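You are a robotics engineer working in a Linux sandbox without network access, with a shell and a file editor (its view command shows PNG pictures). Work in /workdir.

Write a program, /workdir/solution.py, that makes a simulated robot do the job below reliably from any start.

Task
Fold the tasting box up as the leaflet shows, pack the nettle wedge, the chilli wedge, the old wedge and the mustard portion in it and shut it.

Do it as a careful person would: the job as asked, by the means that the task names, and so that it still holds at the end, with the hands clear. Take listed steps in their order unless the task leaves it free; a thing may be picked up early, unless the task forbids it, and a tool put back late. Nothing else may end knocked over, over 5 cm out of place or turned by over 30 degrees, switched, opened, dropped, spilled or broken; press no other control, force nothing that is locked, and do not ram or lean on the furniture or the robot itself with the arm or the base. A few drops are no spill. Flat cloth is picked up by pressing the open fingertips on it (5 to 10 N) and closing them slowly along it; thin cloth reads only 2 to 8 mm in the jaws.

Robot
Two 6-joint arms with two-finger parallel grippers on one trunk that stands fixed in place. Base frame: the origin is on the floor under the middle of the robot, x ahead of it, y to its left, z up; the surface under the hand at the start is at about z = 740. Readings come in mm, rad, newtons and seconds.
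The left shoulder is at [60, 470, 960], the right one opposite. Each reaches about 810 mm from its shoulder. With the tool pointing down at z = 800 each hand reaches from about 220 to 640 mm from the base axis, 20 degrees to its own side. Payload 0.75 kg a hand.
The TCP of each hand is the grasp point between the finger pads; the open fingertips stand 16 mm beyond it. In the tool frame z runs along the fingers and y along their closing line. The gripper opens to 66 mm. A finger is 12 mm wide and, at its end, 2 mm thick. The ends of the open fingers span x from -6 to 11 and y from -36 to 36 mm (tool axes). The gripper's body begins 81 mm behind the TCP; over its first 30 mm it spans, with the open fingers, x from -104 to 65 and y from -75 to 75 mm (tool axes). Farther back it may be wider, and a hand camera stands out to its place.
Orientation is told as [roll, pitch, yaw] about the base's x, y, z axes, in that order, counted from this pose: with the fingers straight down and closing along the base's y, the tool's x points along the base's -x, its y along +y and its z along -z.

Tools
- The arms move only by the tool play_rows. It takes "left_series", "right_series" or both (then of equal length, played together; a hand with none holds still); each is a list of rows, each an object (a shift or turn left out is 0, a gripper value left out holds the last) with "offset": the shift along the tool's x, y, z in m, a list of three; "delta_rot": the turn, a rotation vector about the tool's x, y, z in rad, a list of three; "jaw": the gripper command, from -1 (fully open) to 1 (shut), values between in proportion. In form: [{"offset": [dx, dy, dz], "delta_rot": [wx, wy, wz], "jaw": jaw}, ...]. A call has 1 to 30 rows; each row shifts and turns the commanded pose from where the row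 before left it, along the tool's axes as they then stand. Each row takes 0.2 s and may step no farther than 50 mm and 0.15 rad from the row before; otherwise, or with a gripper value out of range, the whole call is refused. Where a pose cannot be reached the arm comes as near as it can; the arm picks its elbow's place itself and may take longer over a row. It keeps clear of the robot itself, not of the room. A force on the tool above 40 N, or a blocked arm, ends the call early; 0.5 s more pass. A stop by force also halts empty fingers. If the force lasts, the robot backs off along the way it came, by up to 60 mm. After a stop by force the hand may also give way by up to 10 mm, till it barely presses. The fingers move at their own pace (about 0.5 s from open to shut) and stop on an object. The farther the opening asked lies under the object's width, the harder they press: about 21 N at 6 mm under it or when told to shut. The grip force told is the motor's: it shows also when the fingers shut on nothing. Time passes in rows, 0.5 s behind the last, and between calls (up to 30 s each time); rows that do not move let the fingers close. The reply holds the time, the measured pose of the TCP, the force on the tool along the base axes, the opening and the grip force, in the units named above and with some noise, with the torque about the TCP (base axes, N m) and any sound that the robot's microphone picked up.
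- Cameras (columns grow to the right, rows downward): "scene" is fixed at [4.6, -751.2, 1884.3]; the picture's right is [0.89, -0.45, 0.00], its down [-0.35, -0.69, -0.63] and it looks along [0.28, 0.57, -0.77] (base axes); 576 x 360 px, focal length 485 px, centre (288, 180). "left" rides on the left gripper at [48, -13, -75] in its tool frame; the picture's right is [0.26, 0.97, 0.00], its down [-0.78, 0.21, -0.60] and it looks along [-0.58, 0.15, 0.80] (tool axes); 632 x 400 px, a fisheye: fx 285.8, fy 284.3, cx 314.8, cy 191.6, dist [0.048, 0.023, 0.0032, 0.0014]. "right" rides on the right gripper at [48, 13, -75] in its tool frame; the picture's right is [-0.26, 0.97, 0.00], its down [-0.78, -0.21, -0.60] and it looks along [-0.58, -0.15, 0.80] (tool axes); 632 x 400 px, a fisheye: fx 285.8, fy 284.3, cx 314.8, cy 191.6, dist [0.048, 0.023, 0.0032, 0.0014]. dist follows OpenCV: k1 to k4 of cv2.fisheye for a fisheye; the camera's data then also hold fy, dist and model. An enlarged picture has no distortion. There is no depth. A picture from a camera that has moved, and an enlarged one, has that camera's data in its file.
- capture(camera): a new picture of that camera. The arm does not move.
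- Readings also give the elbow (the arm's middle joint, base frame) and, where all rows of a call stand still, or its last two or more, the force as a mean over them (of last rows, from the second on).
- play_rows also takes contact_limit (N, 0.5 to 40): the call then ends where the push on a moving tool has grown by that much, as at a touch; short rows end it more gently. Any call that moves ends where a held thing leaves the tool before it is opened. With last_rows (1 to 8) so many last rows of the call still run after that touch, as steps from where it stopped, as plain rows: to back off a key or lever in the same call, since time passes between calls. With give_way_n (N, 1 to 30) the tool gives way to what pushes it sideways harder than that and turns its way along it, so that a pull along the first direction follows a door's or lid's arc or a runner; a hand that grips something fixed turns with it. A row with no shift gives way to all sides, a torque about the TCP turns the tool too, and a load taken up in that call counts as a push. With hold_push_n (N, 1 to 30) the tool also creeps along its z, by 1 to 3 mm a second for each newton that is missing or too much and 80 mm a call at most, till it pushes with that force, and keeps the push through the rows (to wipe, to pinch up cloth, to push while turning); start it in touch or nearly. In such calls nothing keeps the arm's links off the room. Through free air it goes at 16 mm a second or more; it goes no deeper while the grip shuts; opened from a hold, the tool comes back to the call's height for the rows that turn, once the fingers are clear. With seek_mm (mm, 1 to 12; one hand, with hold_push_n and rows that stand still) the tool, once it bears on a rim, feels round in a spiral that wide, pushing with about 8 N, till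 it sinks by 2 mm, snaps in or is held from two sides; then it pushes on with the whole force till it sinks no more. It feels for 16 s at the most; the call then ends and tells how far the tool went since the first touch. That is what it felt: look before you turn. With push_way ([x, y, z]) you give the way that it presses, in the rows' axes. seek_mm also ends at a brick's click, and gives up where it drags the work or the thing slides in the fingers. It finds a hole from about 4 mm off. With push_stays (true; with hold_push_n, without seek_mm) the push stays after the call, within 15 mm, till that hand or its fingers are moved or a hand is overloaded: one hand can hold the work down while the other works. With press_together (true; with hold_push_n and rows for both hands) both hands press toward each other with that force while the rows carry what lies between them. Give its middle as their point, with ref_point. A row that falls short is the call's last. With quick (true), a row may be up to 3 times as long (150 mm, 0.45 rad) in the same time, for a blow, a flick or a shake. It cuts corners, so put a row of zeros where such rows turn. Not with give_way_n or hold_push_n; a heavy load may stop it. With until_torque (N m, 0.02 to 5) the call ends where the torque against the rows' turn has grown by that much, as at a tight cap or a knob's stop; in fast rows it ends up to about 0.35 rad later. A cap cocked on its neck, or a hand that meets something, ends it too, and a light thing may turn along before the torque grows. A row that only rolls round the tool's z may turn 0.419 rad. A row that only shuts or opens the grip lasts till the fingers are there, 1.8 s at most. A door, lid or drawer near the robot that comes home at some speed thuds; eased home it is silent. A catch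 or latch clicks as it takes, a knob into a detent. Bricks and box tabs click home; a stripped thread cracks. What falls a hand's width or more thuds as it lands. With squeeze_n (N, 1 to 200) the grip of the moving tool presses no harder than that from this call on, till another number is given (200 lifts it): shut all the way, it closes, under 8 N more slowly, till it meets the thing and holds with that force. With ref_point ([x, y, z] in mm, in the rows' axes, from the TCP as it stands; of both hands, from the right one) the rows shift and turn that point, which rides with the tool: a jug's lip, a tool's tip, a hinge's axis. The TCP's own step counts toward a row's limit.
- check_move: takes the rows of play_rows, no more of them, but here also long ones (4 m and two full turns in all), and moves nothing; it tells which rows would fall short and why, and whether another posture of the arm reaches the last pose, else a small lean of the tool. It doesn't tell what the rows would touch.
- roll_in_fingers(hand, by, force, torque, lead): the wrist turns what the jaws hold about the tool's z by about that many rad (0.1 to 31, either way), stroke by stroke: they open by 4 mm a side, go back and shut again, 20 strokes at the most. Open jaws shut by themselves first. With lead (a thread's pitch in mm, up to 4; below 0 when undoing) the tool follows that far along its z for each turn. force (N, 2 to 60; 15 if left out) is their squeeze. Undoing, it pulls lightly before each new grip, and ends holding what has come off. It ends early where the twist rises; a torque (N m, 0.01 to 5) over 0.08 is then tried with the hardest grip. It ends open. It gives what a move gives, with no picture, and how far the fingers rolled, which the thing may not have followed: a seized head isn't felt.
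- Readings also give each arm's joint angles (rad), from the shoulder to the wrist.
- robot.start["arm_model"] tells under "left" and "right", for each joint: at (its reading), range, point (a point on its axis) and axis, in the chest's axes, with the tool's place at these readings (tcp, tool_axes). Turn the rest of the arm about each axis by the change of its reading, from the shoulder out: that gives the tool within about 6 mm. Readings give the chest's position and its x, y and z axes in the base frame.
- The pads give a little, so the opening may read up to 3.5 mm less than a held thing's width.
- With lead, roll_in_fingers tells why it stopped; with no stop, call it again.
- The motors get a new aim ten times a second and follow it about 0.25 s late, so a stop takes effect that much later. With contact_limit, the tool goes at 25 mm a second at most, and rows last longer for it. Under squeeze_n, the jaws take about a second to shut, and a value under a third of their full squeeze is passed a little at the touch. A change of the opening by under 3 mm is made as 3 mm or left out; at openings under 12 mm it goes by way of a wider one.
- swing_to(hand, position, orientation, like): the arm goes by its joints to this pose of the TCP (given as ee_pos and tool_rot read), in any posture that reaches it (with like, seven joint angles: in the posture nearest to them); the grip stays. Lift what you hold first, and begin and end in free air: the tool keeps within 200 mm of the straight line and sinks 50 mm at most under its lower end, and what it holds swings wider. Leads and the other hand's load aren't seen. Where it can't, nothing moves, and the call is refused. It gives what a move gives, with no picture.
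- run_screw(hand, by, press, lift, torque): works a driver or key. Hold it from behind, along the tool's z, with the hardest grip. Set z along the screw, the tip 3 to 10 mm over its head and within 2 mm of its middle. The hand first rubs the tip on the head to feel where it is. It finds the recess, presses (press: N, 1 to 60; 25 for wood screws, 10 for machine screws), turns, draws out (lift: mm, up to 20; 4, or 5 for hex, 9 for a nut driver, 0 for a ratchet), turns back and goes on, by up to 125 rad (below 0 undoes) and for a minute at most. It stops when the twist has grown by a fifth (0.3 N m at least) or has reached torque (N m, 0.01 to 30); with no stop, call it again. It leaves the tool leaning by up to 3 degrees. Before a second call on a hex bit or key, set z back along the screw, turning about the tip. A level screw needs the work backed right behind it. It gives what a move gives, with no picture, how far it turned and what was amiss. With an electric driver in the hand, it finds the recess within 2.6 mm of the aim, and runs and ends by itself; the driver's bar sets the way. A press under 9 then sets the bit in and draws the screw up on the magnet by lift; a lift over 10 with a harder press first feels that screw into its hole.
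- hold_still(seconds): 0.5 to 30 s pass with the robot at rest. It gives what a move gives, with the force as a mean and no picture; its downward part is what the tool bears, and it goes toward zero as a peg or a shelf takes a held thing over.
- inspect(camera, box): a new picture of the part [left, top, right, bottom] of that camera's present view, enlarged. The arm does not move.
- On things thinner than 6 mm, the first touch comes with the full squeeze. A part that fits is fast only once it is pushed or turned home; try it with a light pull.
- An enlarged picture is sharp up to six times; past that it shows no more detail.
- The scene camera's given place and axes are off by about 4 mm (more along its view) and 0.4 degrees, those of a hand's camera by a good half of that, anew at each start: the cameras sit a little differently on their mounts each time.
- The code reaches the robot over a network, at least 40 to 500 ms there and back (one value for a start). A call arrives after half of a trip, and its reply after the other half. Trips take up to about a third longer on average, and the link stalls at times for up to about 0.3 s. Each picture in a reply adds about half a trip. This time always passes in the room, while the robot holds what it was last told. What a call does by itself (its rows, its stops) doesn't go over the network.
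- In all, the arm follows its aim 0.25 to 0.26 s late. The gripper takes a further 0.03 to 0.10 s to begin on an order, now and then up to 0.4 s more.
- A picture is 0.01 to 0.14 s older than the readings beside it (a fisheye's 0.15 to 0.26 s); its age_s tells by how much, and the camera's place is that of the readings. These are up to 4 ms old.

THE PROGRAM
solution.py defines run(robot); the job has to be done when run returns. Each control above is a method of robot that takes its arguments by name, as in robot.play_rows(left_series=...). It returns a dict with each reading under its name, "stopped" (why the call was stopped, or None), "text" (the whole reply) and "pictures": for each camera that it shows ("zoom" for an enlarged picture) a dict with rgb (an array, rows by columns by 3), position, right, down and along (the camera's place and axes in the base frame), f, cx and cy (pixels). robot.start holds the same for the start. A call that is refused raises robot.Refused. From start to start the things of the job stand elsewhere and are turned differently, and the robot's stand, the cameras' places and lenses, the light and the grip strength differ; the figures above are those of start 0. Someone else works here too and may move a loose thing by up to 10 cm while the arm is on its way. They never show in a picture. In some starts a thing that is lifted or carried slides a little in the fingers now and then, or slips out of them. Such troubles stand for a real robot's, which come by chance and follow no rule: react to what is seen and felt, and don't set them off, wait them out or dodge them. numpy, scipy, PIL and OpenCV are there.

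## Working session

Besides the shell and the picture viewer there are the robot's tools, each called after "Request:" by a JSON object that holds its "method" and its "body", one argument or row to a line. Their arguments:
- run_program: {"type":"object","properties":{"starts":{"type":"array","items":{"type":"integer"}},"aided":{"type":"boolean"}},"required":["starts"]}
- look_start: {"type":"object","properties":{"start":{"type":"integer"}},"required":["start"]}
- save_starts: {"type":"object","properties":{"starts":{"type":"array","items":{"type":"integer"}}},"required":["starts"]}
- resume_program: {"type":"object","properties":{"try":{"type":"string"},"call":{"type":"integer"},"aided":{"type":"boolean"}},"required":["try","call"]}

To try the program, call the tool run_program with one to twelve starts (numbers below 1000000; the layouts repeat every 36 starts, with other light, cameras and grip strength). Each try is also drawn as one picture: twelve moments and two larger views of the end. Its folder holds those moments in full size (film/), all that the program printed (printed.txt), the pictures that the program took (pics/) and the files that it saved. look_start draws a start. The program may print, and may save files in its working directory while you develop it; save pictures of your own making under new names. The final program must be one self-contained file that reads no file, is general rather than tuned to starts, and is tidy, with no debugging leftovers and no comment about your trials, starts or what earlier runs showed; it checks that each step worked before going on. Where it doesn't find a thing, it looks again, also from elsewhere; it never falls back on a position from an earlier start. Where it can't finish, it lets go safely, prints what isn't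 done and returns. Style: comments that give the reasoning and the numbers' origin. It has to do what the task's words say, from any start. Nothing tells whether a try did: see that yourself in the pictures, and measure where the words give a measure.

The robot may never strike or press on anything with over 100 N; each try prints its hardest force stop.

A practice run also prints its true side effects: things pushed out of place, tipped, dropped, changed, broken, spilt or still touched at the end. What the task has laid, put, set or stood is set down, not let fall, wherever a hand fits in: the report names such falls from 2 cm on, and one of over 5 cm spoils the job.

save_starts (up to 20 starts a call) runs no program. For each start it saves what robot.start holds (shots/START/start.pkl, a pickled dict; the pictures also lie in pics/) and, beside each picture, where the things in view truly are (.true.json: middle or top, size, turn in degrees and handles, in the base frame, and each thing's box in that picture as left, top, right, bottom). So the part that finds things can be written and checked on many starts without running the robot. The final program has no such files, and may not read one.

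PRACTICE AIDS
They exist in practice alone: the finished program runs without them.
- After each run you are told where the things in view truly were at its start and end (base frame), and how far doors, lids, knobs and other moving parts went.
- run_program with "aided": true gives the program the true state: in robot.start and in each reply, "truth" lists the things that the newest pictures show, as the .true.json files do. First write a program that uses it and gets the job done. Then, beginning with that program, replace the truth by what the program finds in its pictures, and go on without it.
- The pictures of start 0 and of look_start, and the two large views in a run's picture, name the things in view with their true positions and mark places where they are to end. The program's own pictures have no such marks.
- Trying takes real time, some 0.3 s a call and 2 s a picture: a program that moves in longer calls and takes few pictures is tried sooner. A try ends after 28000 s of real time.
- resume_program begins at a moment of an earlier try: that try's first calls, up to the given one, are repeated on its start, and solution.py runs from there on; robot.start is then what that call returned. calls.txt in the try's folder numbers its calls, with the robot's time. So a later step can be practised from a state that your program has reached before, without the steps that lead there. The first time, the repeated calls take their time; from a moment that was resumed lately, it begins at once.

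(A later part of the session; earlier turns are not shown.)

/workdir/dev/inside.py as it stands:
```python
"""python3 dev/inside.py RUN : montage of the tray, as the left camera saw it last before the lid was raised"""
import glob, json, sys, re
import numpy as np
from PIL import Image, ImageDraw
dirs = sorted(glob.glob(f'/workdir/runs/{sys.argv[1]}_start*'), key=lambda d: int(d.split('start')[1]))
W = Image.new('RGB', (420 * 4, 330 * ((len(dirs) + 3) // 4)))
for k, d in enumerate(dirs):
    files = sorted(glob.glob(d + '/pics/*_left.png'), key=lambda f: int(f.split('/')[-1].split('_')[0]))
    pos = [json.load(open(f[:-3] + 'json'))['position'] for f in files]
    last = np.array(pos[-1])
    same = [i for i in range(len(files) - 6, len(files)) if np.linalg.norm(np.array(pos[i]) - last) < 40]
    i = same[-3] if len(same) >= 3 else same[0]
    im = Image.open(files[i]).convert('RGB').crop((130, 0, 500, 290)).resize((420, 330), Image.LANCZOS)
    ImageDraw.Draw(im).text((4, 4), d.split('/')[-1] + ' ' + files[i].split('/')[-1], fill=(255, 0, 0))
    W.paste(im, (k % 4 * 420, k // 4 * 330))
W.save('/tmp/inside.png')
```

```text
truly, at the start (base frame, mm): tasting box middle [475.0, -7.0, 741.0], turned -164.0 degrees; nettle wedge middle [528.0, 422.0, 752.0], turned -173.0 degrees; tasting box inside top [475.0, -8.0, 743.0], turned -164.0 degrees; chilli wedge middle [402.0, 361.0, 752.0], turned 80.0 degrees; old wedge middle [619.0, -556.0, 752.0], turned 26.0 degrees; mustard portion middle [504.0, -433.0, 752.0], turned 155.0 degrees; tasting box right front ear middle [328.0, 78.0, 741.0], turned to -0.0 degrees (shut 90.0, open 0.0); tasting box inner wall middle [424.0, 169.0, 741.0], turned to -0.0 degrees (shut 90.0, open 0.0); tasting box wall top middle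 [433.0, 140.0, 741.0], turned to -0.0 degrees (shut 90.0, open 0.0); tasting box front wall middle [441.0, 112.0, 741.0], turned to -0.0 degrees (shut 90.0, open 0.0); tasting box right back ear middle [395.0, -157.0, 741.0], turned to 0.0 degrees (shut 90.0, open 0.0); tasting box right lid wing middle [439.0, -272.0, 741.0], turned to 0.0 degrees (shut 90.0, open 0.0); tasting box right side middle [361.0, -39.0, 741.0], turned to 0.0 degrees (shut 90.0, open 0.0); tasting box back wall middle [509.0, -125.0, 741.0], turned to -0.0 degrees (shut 90.0, open 0.0); tasting box lid middle [542.0, -239.0, 741.0], turned to 0.0 degrees (shut 90.0, open 0.0); tasting box left front ear middle [554.0, 144.0, 741.0], turned to -0.0 degrees (shut 90.0, open 0.0)
truly, at the end (base frame, mm): tasting box middle [385.0, 8.0, 741.0], turned -179.0 degrees; tasting box inside top [385.0, 7.0, 743.0], turned -179.0 degrees; mustard portion middle [343.0, -39.0, 755.0], turned 155.0 degrees; tasting box wall top middle [383.0, 102.0, 795.0], turned to 87.7 degrees (shut 90.0, open 0.0); tasting box front wall middle [383.0, 105.0, 768.0], turned to 89.5 degrees (shut 90.0, open 0.0); tasting box lid flap middle [384.0, 94.0, 772.0], turned to 87.8 degrees (shut 90.0, open 0.0); tasting box right back ear middle [324.0, -85.0, 768.0], turned to 92.0 degrees (shut 90.0, open 0.0); tasting box back wall middle [387.0, -89.0, 768.0], turned to 88.0 degrees (shut 90.0, open 0.0); tasting box left back ear middle [449.0, -83.0, 768.0], turned to 92.8 degrees (shut 90.0, open 0.0); tasting box lid middle [385.0, 1.0, 794.0], turned to 92.0 degrees (shut 90.0, open 0.0); tasting box right lid wing middle [299.0, 3.0, 774.0], turned to 92.5 degrees (shut 90.0, open 0.0); tasting box right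 side middle [293.0, 7.0, 768.0], turned to 89.5 degrees (shut 90.0, open 0.0)
truly, parts that move: tasting box right front ear turns from 90 (shut) to 0 (open) degrees: -0 at the start, -48.5 to 152.1 on the way, 89.6 at the end; tasting box inner wall turns from 90 (shut) to 0 (open) degrees: -0 at the start, -1.6 to 100.2 on the way, 91.5 at the end; tasting box wall top turns from 90 (shut) to 0 (open) degrees: -0 at the start, -0.3 to 97.9 on the way, 87.7 at the end; tasting box front wall turns from 90 (shut) to 0 (open) degrees: -0 at the start, -0 to 90.5 on the way, 89.5 at the end; tasting box right back ear turns from 90 (shut) to 0 (open) degrees: 0 at the start, -48.5 to 156.9 on the way, 92 at the end; tasting box right lid wing turns from 90 (shut) to 0 (open) degrees: 0 at the start, 0 to 156 on the way, 92.5 at the end; tasting box right side turns from 90 (shut) to 0 (open) degrees: 0 at the start, -0.1 to 152 on the way, 89.5 at the end; tasting box back wall turns from 90 (shut) to 0 (open) degrees: -0 at the start, -0.3 to 90.6 on the way, 88 at the end
The box is folded, packed and shut.

start 131: the program ran to its end; ended at 1892 s after 937 calls; force stops 0; side effects: none; picture: runs/116_start131/film.png
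truly, at the start (base frame, mm): tasting box middle [357.0, 64.0, 741.0], turned -169.0 degrees; nettle wedge middle [540.0, 306.0, 752.0], turned -150.0 degrees; tasting box inside top [357.0, 63.0, 743.0], turned -169.0 degrees; chilli wedge middle [485.0, 514.0, 752.0], turned 5.0 degrees; old wedge middle [548.0, -404.0, 752.0], turned -163.0 degrees; mustard portion middle [634.0, -253.0, 752.0], turned -159.0 degrees; tasting box inner wall middle [322.0, 244.0, 741.0], turned to -0.0 degrees (shut 90.0, open 0.0); tasting box wall top middle [327.0, 215.0, 741.0], turned to -0.0 degrees (shut 90.0, open 0.0); tasting box front wall middle [333.0, 185.0, 741.0], turned to -0.0 degrees (shut 90.0, open 0.0); tasting box left front ear middle [449.0, 208.0, 741.0], turned to -0.0 degrees (shut 90.0, open 0.0); tasting box right front ear middle [217.0, 162.0, 741.0], turned to -0.0 degrees (shut 90.0, open 0.0); tasting box left side middle [473.0, 87.0, 741.0], turned to 0.0 degrees (shut 90.0, open 0.0); tasting box right back ear middle [265.0, -79.0, 741.0], turned to 0.0 degrees (shut 90.0, open 0.0); tasting box right lid wing middle [298.0, -197.0, 741.0], turned to 0.0 degrees (shut 90.0, open 0.0); tasting box back wall middle [381.0, -56.0, 741.0], turned to -0.0 degrees (shut 90.0, open 0.0); tasting box right side middle [241.0, 42.0, 741.0], turned to 0.0 degrees (shut 90.0, open 0.0)
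truly, at the end (base frame, mm): tasting box middle [391.0, 5.0, 741.0], turned -179.0 degrees; tasting box inside top [391.0, 4.0, 743.0], turned -179.0 degrees; tasting box wall top middle [388.0, 99.0, 795.0], turned to 89.5 degrees (shut 90.0, open 0.0); tasting box front wall middle [388.0, 102.0, 768.0], turned to 89.5 degrees (shut 90.0, open 0.0); tasting box inner wall middle [388.0, 95.0, 768.0], turned to 89.8 degrees (shut 90.0, open 0.0); tasting box lid flap middle [388.0, 91.0, 769.0], turned to 86.9 degrees (shut 90.0, open 0.0); tasting box right back ear middle [330.0, -89.0, 768.0], turned to 91.3 degrees (shut 90.0, open 0.0); tasting box back wall middle [393.0, -92.0, 768.0], turned to 88.1 degrees (shut 90.0, open 0.0); tasting box left back ear middle [455.0, -85.0, 768.0], turned to 93.2 degrees (shut 90.0, open 0.0); ring weight middle [515.0, -682.0, 750.0], turned -90.0 degrees; tasting box lid middle [391.0, -1.0, 793.0], turned to 93.0 degrees (shut 90.0, open 0.0); tasting box right side middle [299.0, 3.0, 768.0], turned to 89.6 degrees (shut 90.0, open 0.0); tasting box right lid wing middle [305.0, 0.0, 772.0], turned to 92.9 degrees (shut 90.0, open 0.0)
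truly, parts that move: tasting box inner wall turns from 90 (shut) to 0 (open) degrees: -0 at the start, -1.6 to 99.6 on the way, 89.8 at the end; tasting box wall top turns from 90 (shut) to 0 (open) degrees: -0 at the start, -0 to 98.1 on the way, 89.5 at the end; tasting box front wall turns from 90 (shut) to 0 (open) degrees: -0 at the start, -0 to 90.5 on the way, 89.5 at the end; tasting box left front ear turns from 90 (shut) to 0 (open) degrees: -0 at the start, -61.9 to 154.9 on the way, 89.6 at the end; tasting box right front ear turns from 90 (shut) to 0 (open) degrees: -0 at the start, -42.2 to 150.9 on the way, 89.6 at the end; tasting box left side turns from 90 (shut) to 0 (open) degrees: 0 at the start, 0 to 155.4 on the way, 89.9 at the end; tasting box right back ear turns from 90 (shut) to 0 (open) degrees: 0 at the start, -42.2 to 155.8 on the way, 91.3 at the end; tasting box right lid wing turns from 90 (shut) to 0 (open) degrees: 0 at the start, 0 to 155.9 on the way, 92.9 at the end
The box is folded, packed and shut.

start 132: the program ran to its end; ended at 1959 s after 932 calls; force stops 0; side effects: none; picture: runs/116_start132/film.png
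truly, at the start (base frame, mm): tasting box middle [418.0, 20.0, 741.0], turned 164.0 degrees; nettle wedge middle [375.0, 329.0, 752.0], turned -11.0 degrees; tasting box inside top [417.0, 18.0, 743.0], turned 164.0 degrees; chilli wedge middle [559.0, 446.0, 752.0], turned -155.0 degrees; old wedge middle [553.0, -306.0, 752.0], turned 161.0 degrees; mustard portion middle [423.0, -427.0, 752.0], turned 114.0 degrees; tasting box back wall middle [384.0, -99.0, 741.0], turned to -0.0 degrees (shut 90.0, open 0.0); tasting box right back ear middle [271.0, -66.0, 741.0], turned to 0.0 degrees (shut 90.0, open 0.0); tasting box lid middle [352.0, -212.0, 741.0], turned to 0.0 degrees (shut 90.0, open 0.0); tasting box right lid wing middle [247.0, -186.0, 741.0], turned to 0.0 degrees (shut 90.0, open 0.0); tasting box right side middle [304.0, 52.0, 741.0], turned to 0.0 degrees (shut 90.0, open 0.0); tasting box left back ear middle [498.0, -130.0, 741.0], turned to 0.0 degrees (shut 90.0, open 0.0); tasting box right front ear middle [337.0, 170.0, 741.0], turned to -0.0 degrees (shut 90.0, open 0.0); tasting box left lid wing middle [455.0, -245.0, 741.0], turned to 0.0 degrees (shut 90.0, open 0.0); tasting box left side middle [531.0, -12.0, 741.0], turned to 0.0 degrees (shut 90.0, open 0.0); tasting box lid flap middle [321.0, -321.0, 741.0], turned to 0.0 degrees (shut 90.0, open 0.0)
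truly, at the end (base frame, mm): tasting box middle [388.0, 8.0, 741.0], turned -180.0 degrees; tasting box inside top [388.0, 6.0, 743.0], turned -180.0 degrees; old wedge middle [422.0, -26.0, 755.0], turned -45.0 degrees; mustard portion middle [346.0, -38.0, 755.0], turned 116.0 degrees; tasting box wall top middle [388.0, 101.0, 795.0], turned to 86.5 degrees (shut 90.0, open 0.0); tasting box front wall middle [388.0, 105.0, 768.0], turned to 89.5 degrees (shut 90.0, open 0.0); tasting box inner wall middle [388.0, 97.0, 769.0], turned to 92.7 degrees (shut 90.0, open 0.0); tasting box lid flap middle [388.0, 93.0, 774.0], turned to 88.2 degrees (shut 90.0, open 0.0); tasting box right back ear middle [326.0, -86.0, 768.0], turned to 89.5 degrees (shut 90.0, open 0.0); tasting box back wall middle [388.0, -90.0, 768.0], turned to 87.9 degrees (shut 90.0, open 0.0); tasting box left back ear middle [451.0, -84.0, 768.0], turned to 93.0 degrees (shut 90.0, open 0.0); tasting box lid middle [388.0, 1.0, 795.0], turned to 91.5 degrees (shut 90.0, open 0.0); tasting box right lid wing middle [303.0, 4.0, 775.0], turned to 94.3 degrees (shut 90.0, open 0.0); tasting box right side middle [296.0, 7.0, 768.0], turned to 89.5 degrees (shut 90.0, open 0.0)
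truly, parts that move: tasting box back wall turns from 90 (shut) to 0 (open) degrees: -0 at the start, -0.9 to 90.5 on the way, 87.9 at the end; tasting box right back ear turns from 90 (shut) to 0 (open) degrees: 0 at the start, -42.7 to 150.6 on the way, 89.5 at the end; tasting box lid turns from 90 (shut) to 0 (open) degrees: 0 at the start, -1 to 91.6 on the way, 91.5 at the end; tasting box right lid wing turns from 90 (shut) to 0 (open) degrees: 0 at the start, 0 to 158.9 on the way, 94.3 at the end; tasting box right side turns from 90 (shut) to 0 (open) degrees: 0 at the start, 0 to 150.4 on the way, 89.5 at the end; tasting box left back ear turns from 90 (shut) to 0 (open) degrees: 0 at the start, -54.9 to 160.5 on the way, 93 at the end; tasting box right front ear turns from 90 (shut) to 0 (open) degrees: -0 at the start, -42.7 to 154 on the way, 89.6 at the end; tasting box left lid wing turns from 90 (shut) to 0 (open) degrees: 0 at the start, 0 to 159.8 on the way, 94.7 at the end
The box is folded, packed and shut.
```

```bash
cd /workdir; cmp solution.py dev/old/final_116.py && echo same; python3 dev/inside.py 116; ls runs/116_start124/pics | grep png | awk -F_ '$1+0>640' | tr '\n' ' '; echo; sed -n '640,780p' runs/116_start124/calls.txt | awk '{printf "%s:%s ", $1, substr($4,1,4)} END{print ""}'
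```

```text
same
642_left.png 646_left.png 660_left.png 661_right.png 665_left.png 672_left.png 684_left.png 685_right.png 689_left.png 693_left.png 694_right.png 698_right.png 706_right.png 719_left.png 720_right.png 724_right.png 727_right.png 734_right.png 748_left.png 749_right.png 753_right.png 756_right.png 759_right.png 762_left.png 763_right.png 766_left.png 767_right.png 770_left.png 771_right.png 774_left.png 775_right.png 777_scene.png 780_right.png 783_right.png 786_right.png 789_right.png 792_left.png 793_right.png 796_left.png 797_right.png 800_left.png 801_right.png 804_left.png 805_right.png 807_scene.png 810_right.png 813_right.png 816_right.png 819_right.png 822_right.png 825_right.png 828_right.png 
640:play 641:hold 642:capt 643:play 644:play 645:play 646:play 647:play 648:play 649:hold 650:capt 651:play 652:play 653:play 654:play 655:play 656:play 657:play 658:swin 659:swin 660:play 661:play 662:hold 663:capt 664:capt 665:play 666:play 667:hold 668:capt 669:play 670:hold 671:capt 672:play 673:play 674:play 675:play 676:hold 677:capt 678:play 679:play 680:play 681:play 682:play 683:play 684:play 685:play 686:swin 687:swin 688:play 689:play 690:hold 691:capt 692:capt 693:play 694:play 695:hold 696:capt 697:play 698:hold 699:capt 700:play 701:hold 702:capt 703:play 704:hold 705:capt 706:capt 707:play 708:hold 709:capt 710:capt 711:play 712:hold 713:capt 714:capt 715:play 716:hold 717:capt 718:capt 719:play 720:capt 721:play 722:hold 723:capt 724:play 725:hold 726:capt 727:play 728:hold 729:capt 730:play 731:hold 732:capt 733:play 734:hold 735:capt 736:capt 737:play 738:hold 739:capt 740:capt 741:play 742:hold 743:capt 744:capt 745:play 746:hold 747:capt 748:capt 749:play 750:capt 751:play 752:hold 753:capt 754:play 755:hold 756:capt 757:play 758:hold 759:capt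 760:play 761:hold 762:capt 763:play 764:hold 765:capt 766:play 767:hold 768:capt 769:play 770:hold 771:capt 772:play 773:play 774:play 775:play 776:play 
```

View /workdir/runs/116_start124/film.png

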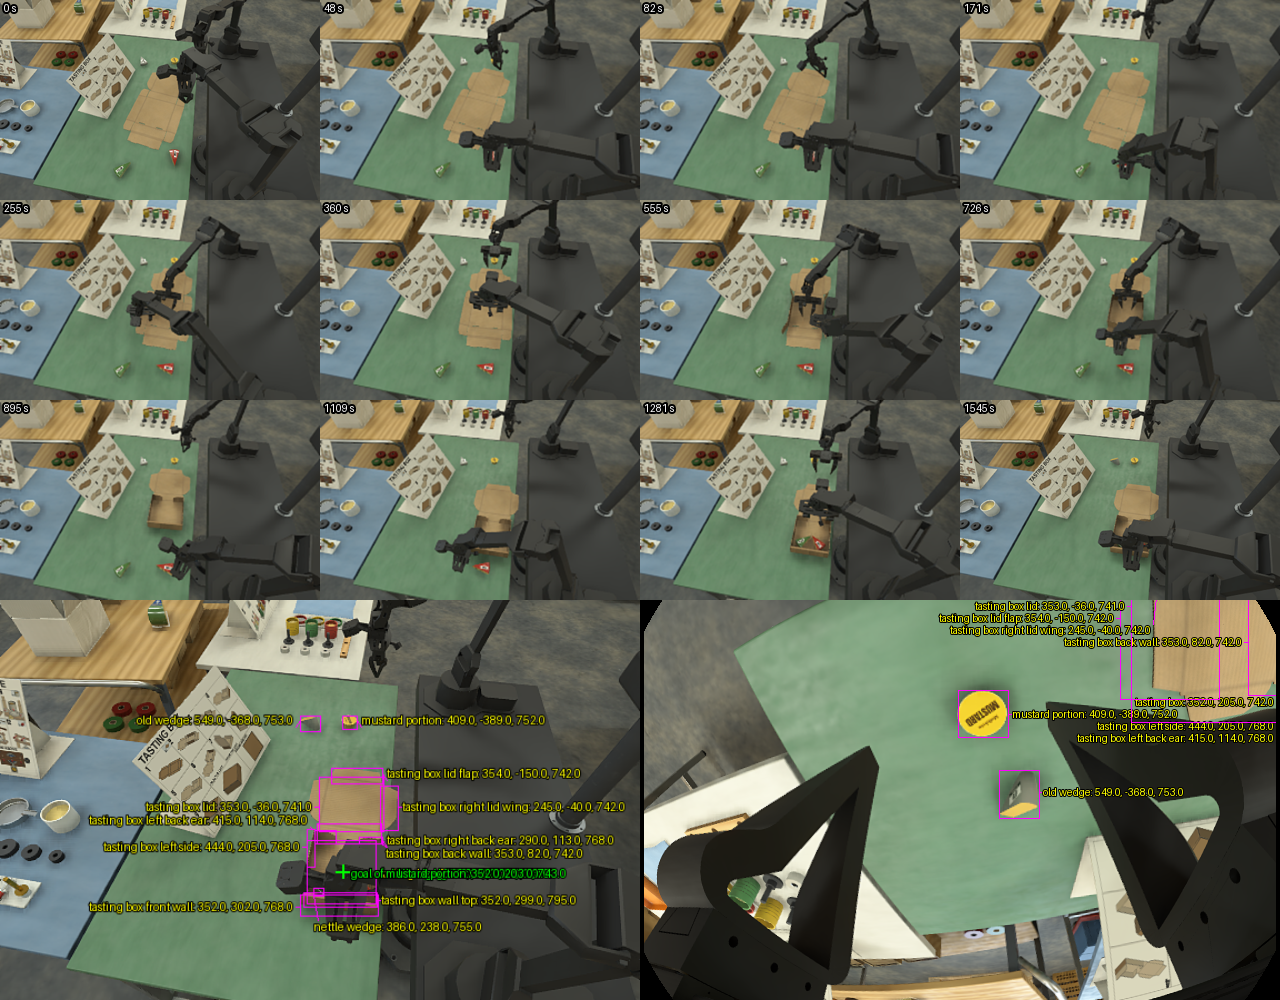

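View /tmp/inside.png

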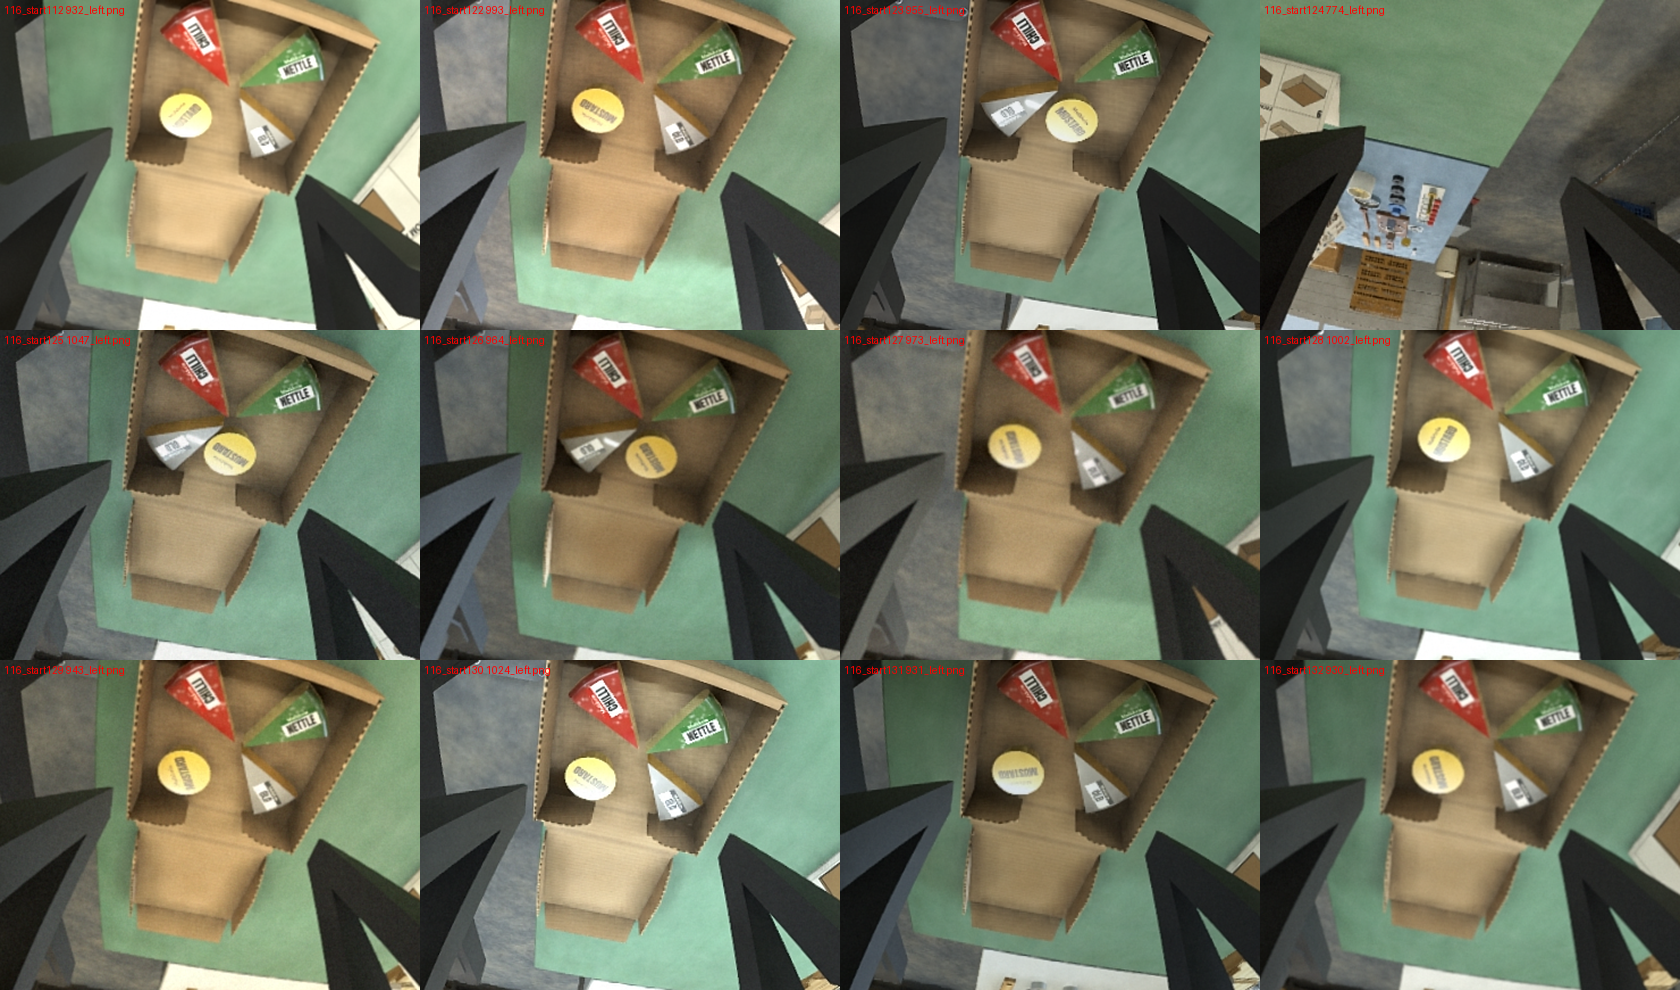

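```bash
cd /workdir; python3 - <<'EOF'
from PIL import Image, ImageDraw
d='runs/116_start124/pics/'
names=['698_right','706_right','724_right','727_right','734_right','753_right','756_right','759_right','780_right']
W=Image.new('RGB',(480*3,380*3))
for i,n in enumerate(names):
    im=Image.open(d+n+'.png').convert('RGB').crop((150,0,470,253)).resize((480,380),Image.LANCZOS)
    ImageDraw.Draw(im).text((4,4),n,fill=(255,0,0))
    W.paste(im,((i%3)*480,(i//3)*380))
W.save('/tmp/a.png')
EOF
sed -n '645,662p;672,692p' runs/116_start124/calls.txt | cut -c1-200
```

```text
645 1297.6 s play_rows
646 1298.7 s play_rows
647 1299.8 s play_rows
648 1300.8 s play_rows
649 1302.0 s hold_still
650 1302.2 s capture
651 1303.7 s play_rows
652 1304.8 s play_rows
653 1305.9 s play_rows
654 1306.9 s play_rows
655 1308.3 s play_rows
656 1313.2 s play_rows
657 1318.1 s play_rows
658 1319.0 s swing_to
659 1319.9 s swing_to
660 1322.6 s play_rows
661 1328.1 s play_rows
662 1329.3 s hold_still
672 1346.2 s play_rows
673 1347.3 s play_rows
674 1348.4 s play_rows
675 1349.5 s play_rows
676 1350.7 s hold_still
677 1350.8 s capture
678 1352.1 s play_rows
679 1353.2 s play_rows
680 1354.2 s play_rows
681 1355.3 s play_rows
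682 1356.4 s play_rows
683 1357.8 s play_rows
684 1362.8 s play_rows
685 1367.9 s play_rows
686 1368.7 s swing_to
687 1369.6 s swing_to
688 1372.3 s play_rows
689 1376.0 s play_rows
690 1377.1 s hold_still
691 1377.3 s capture
692 1377.6 s capture
```

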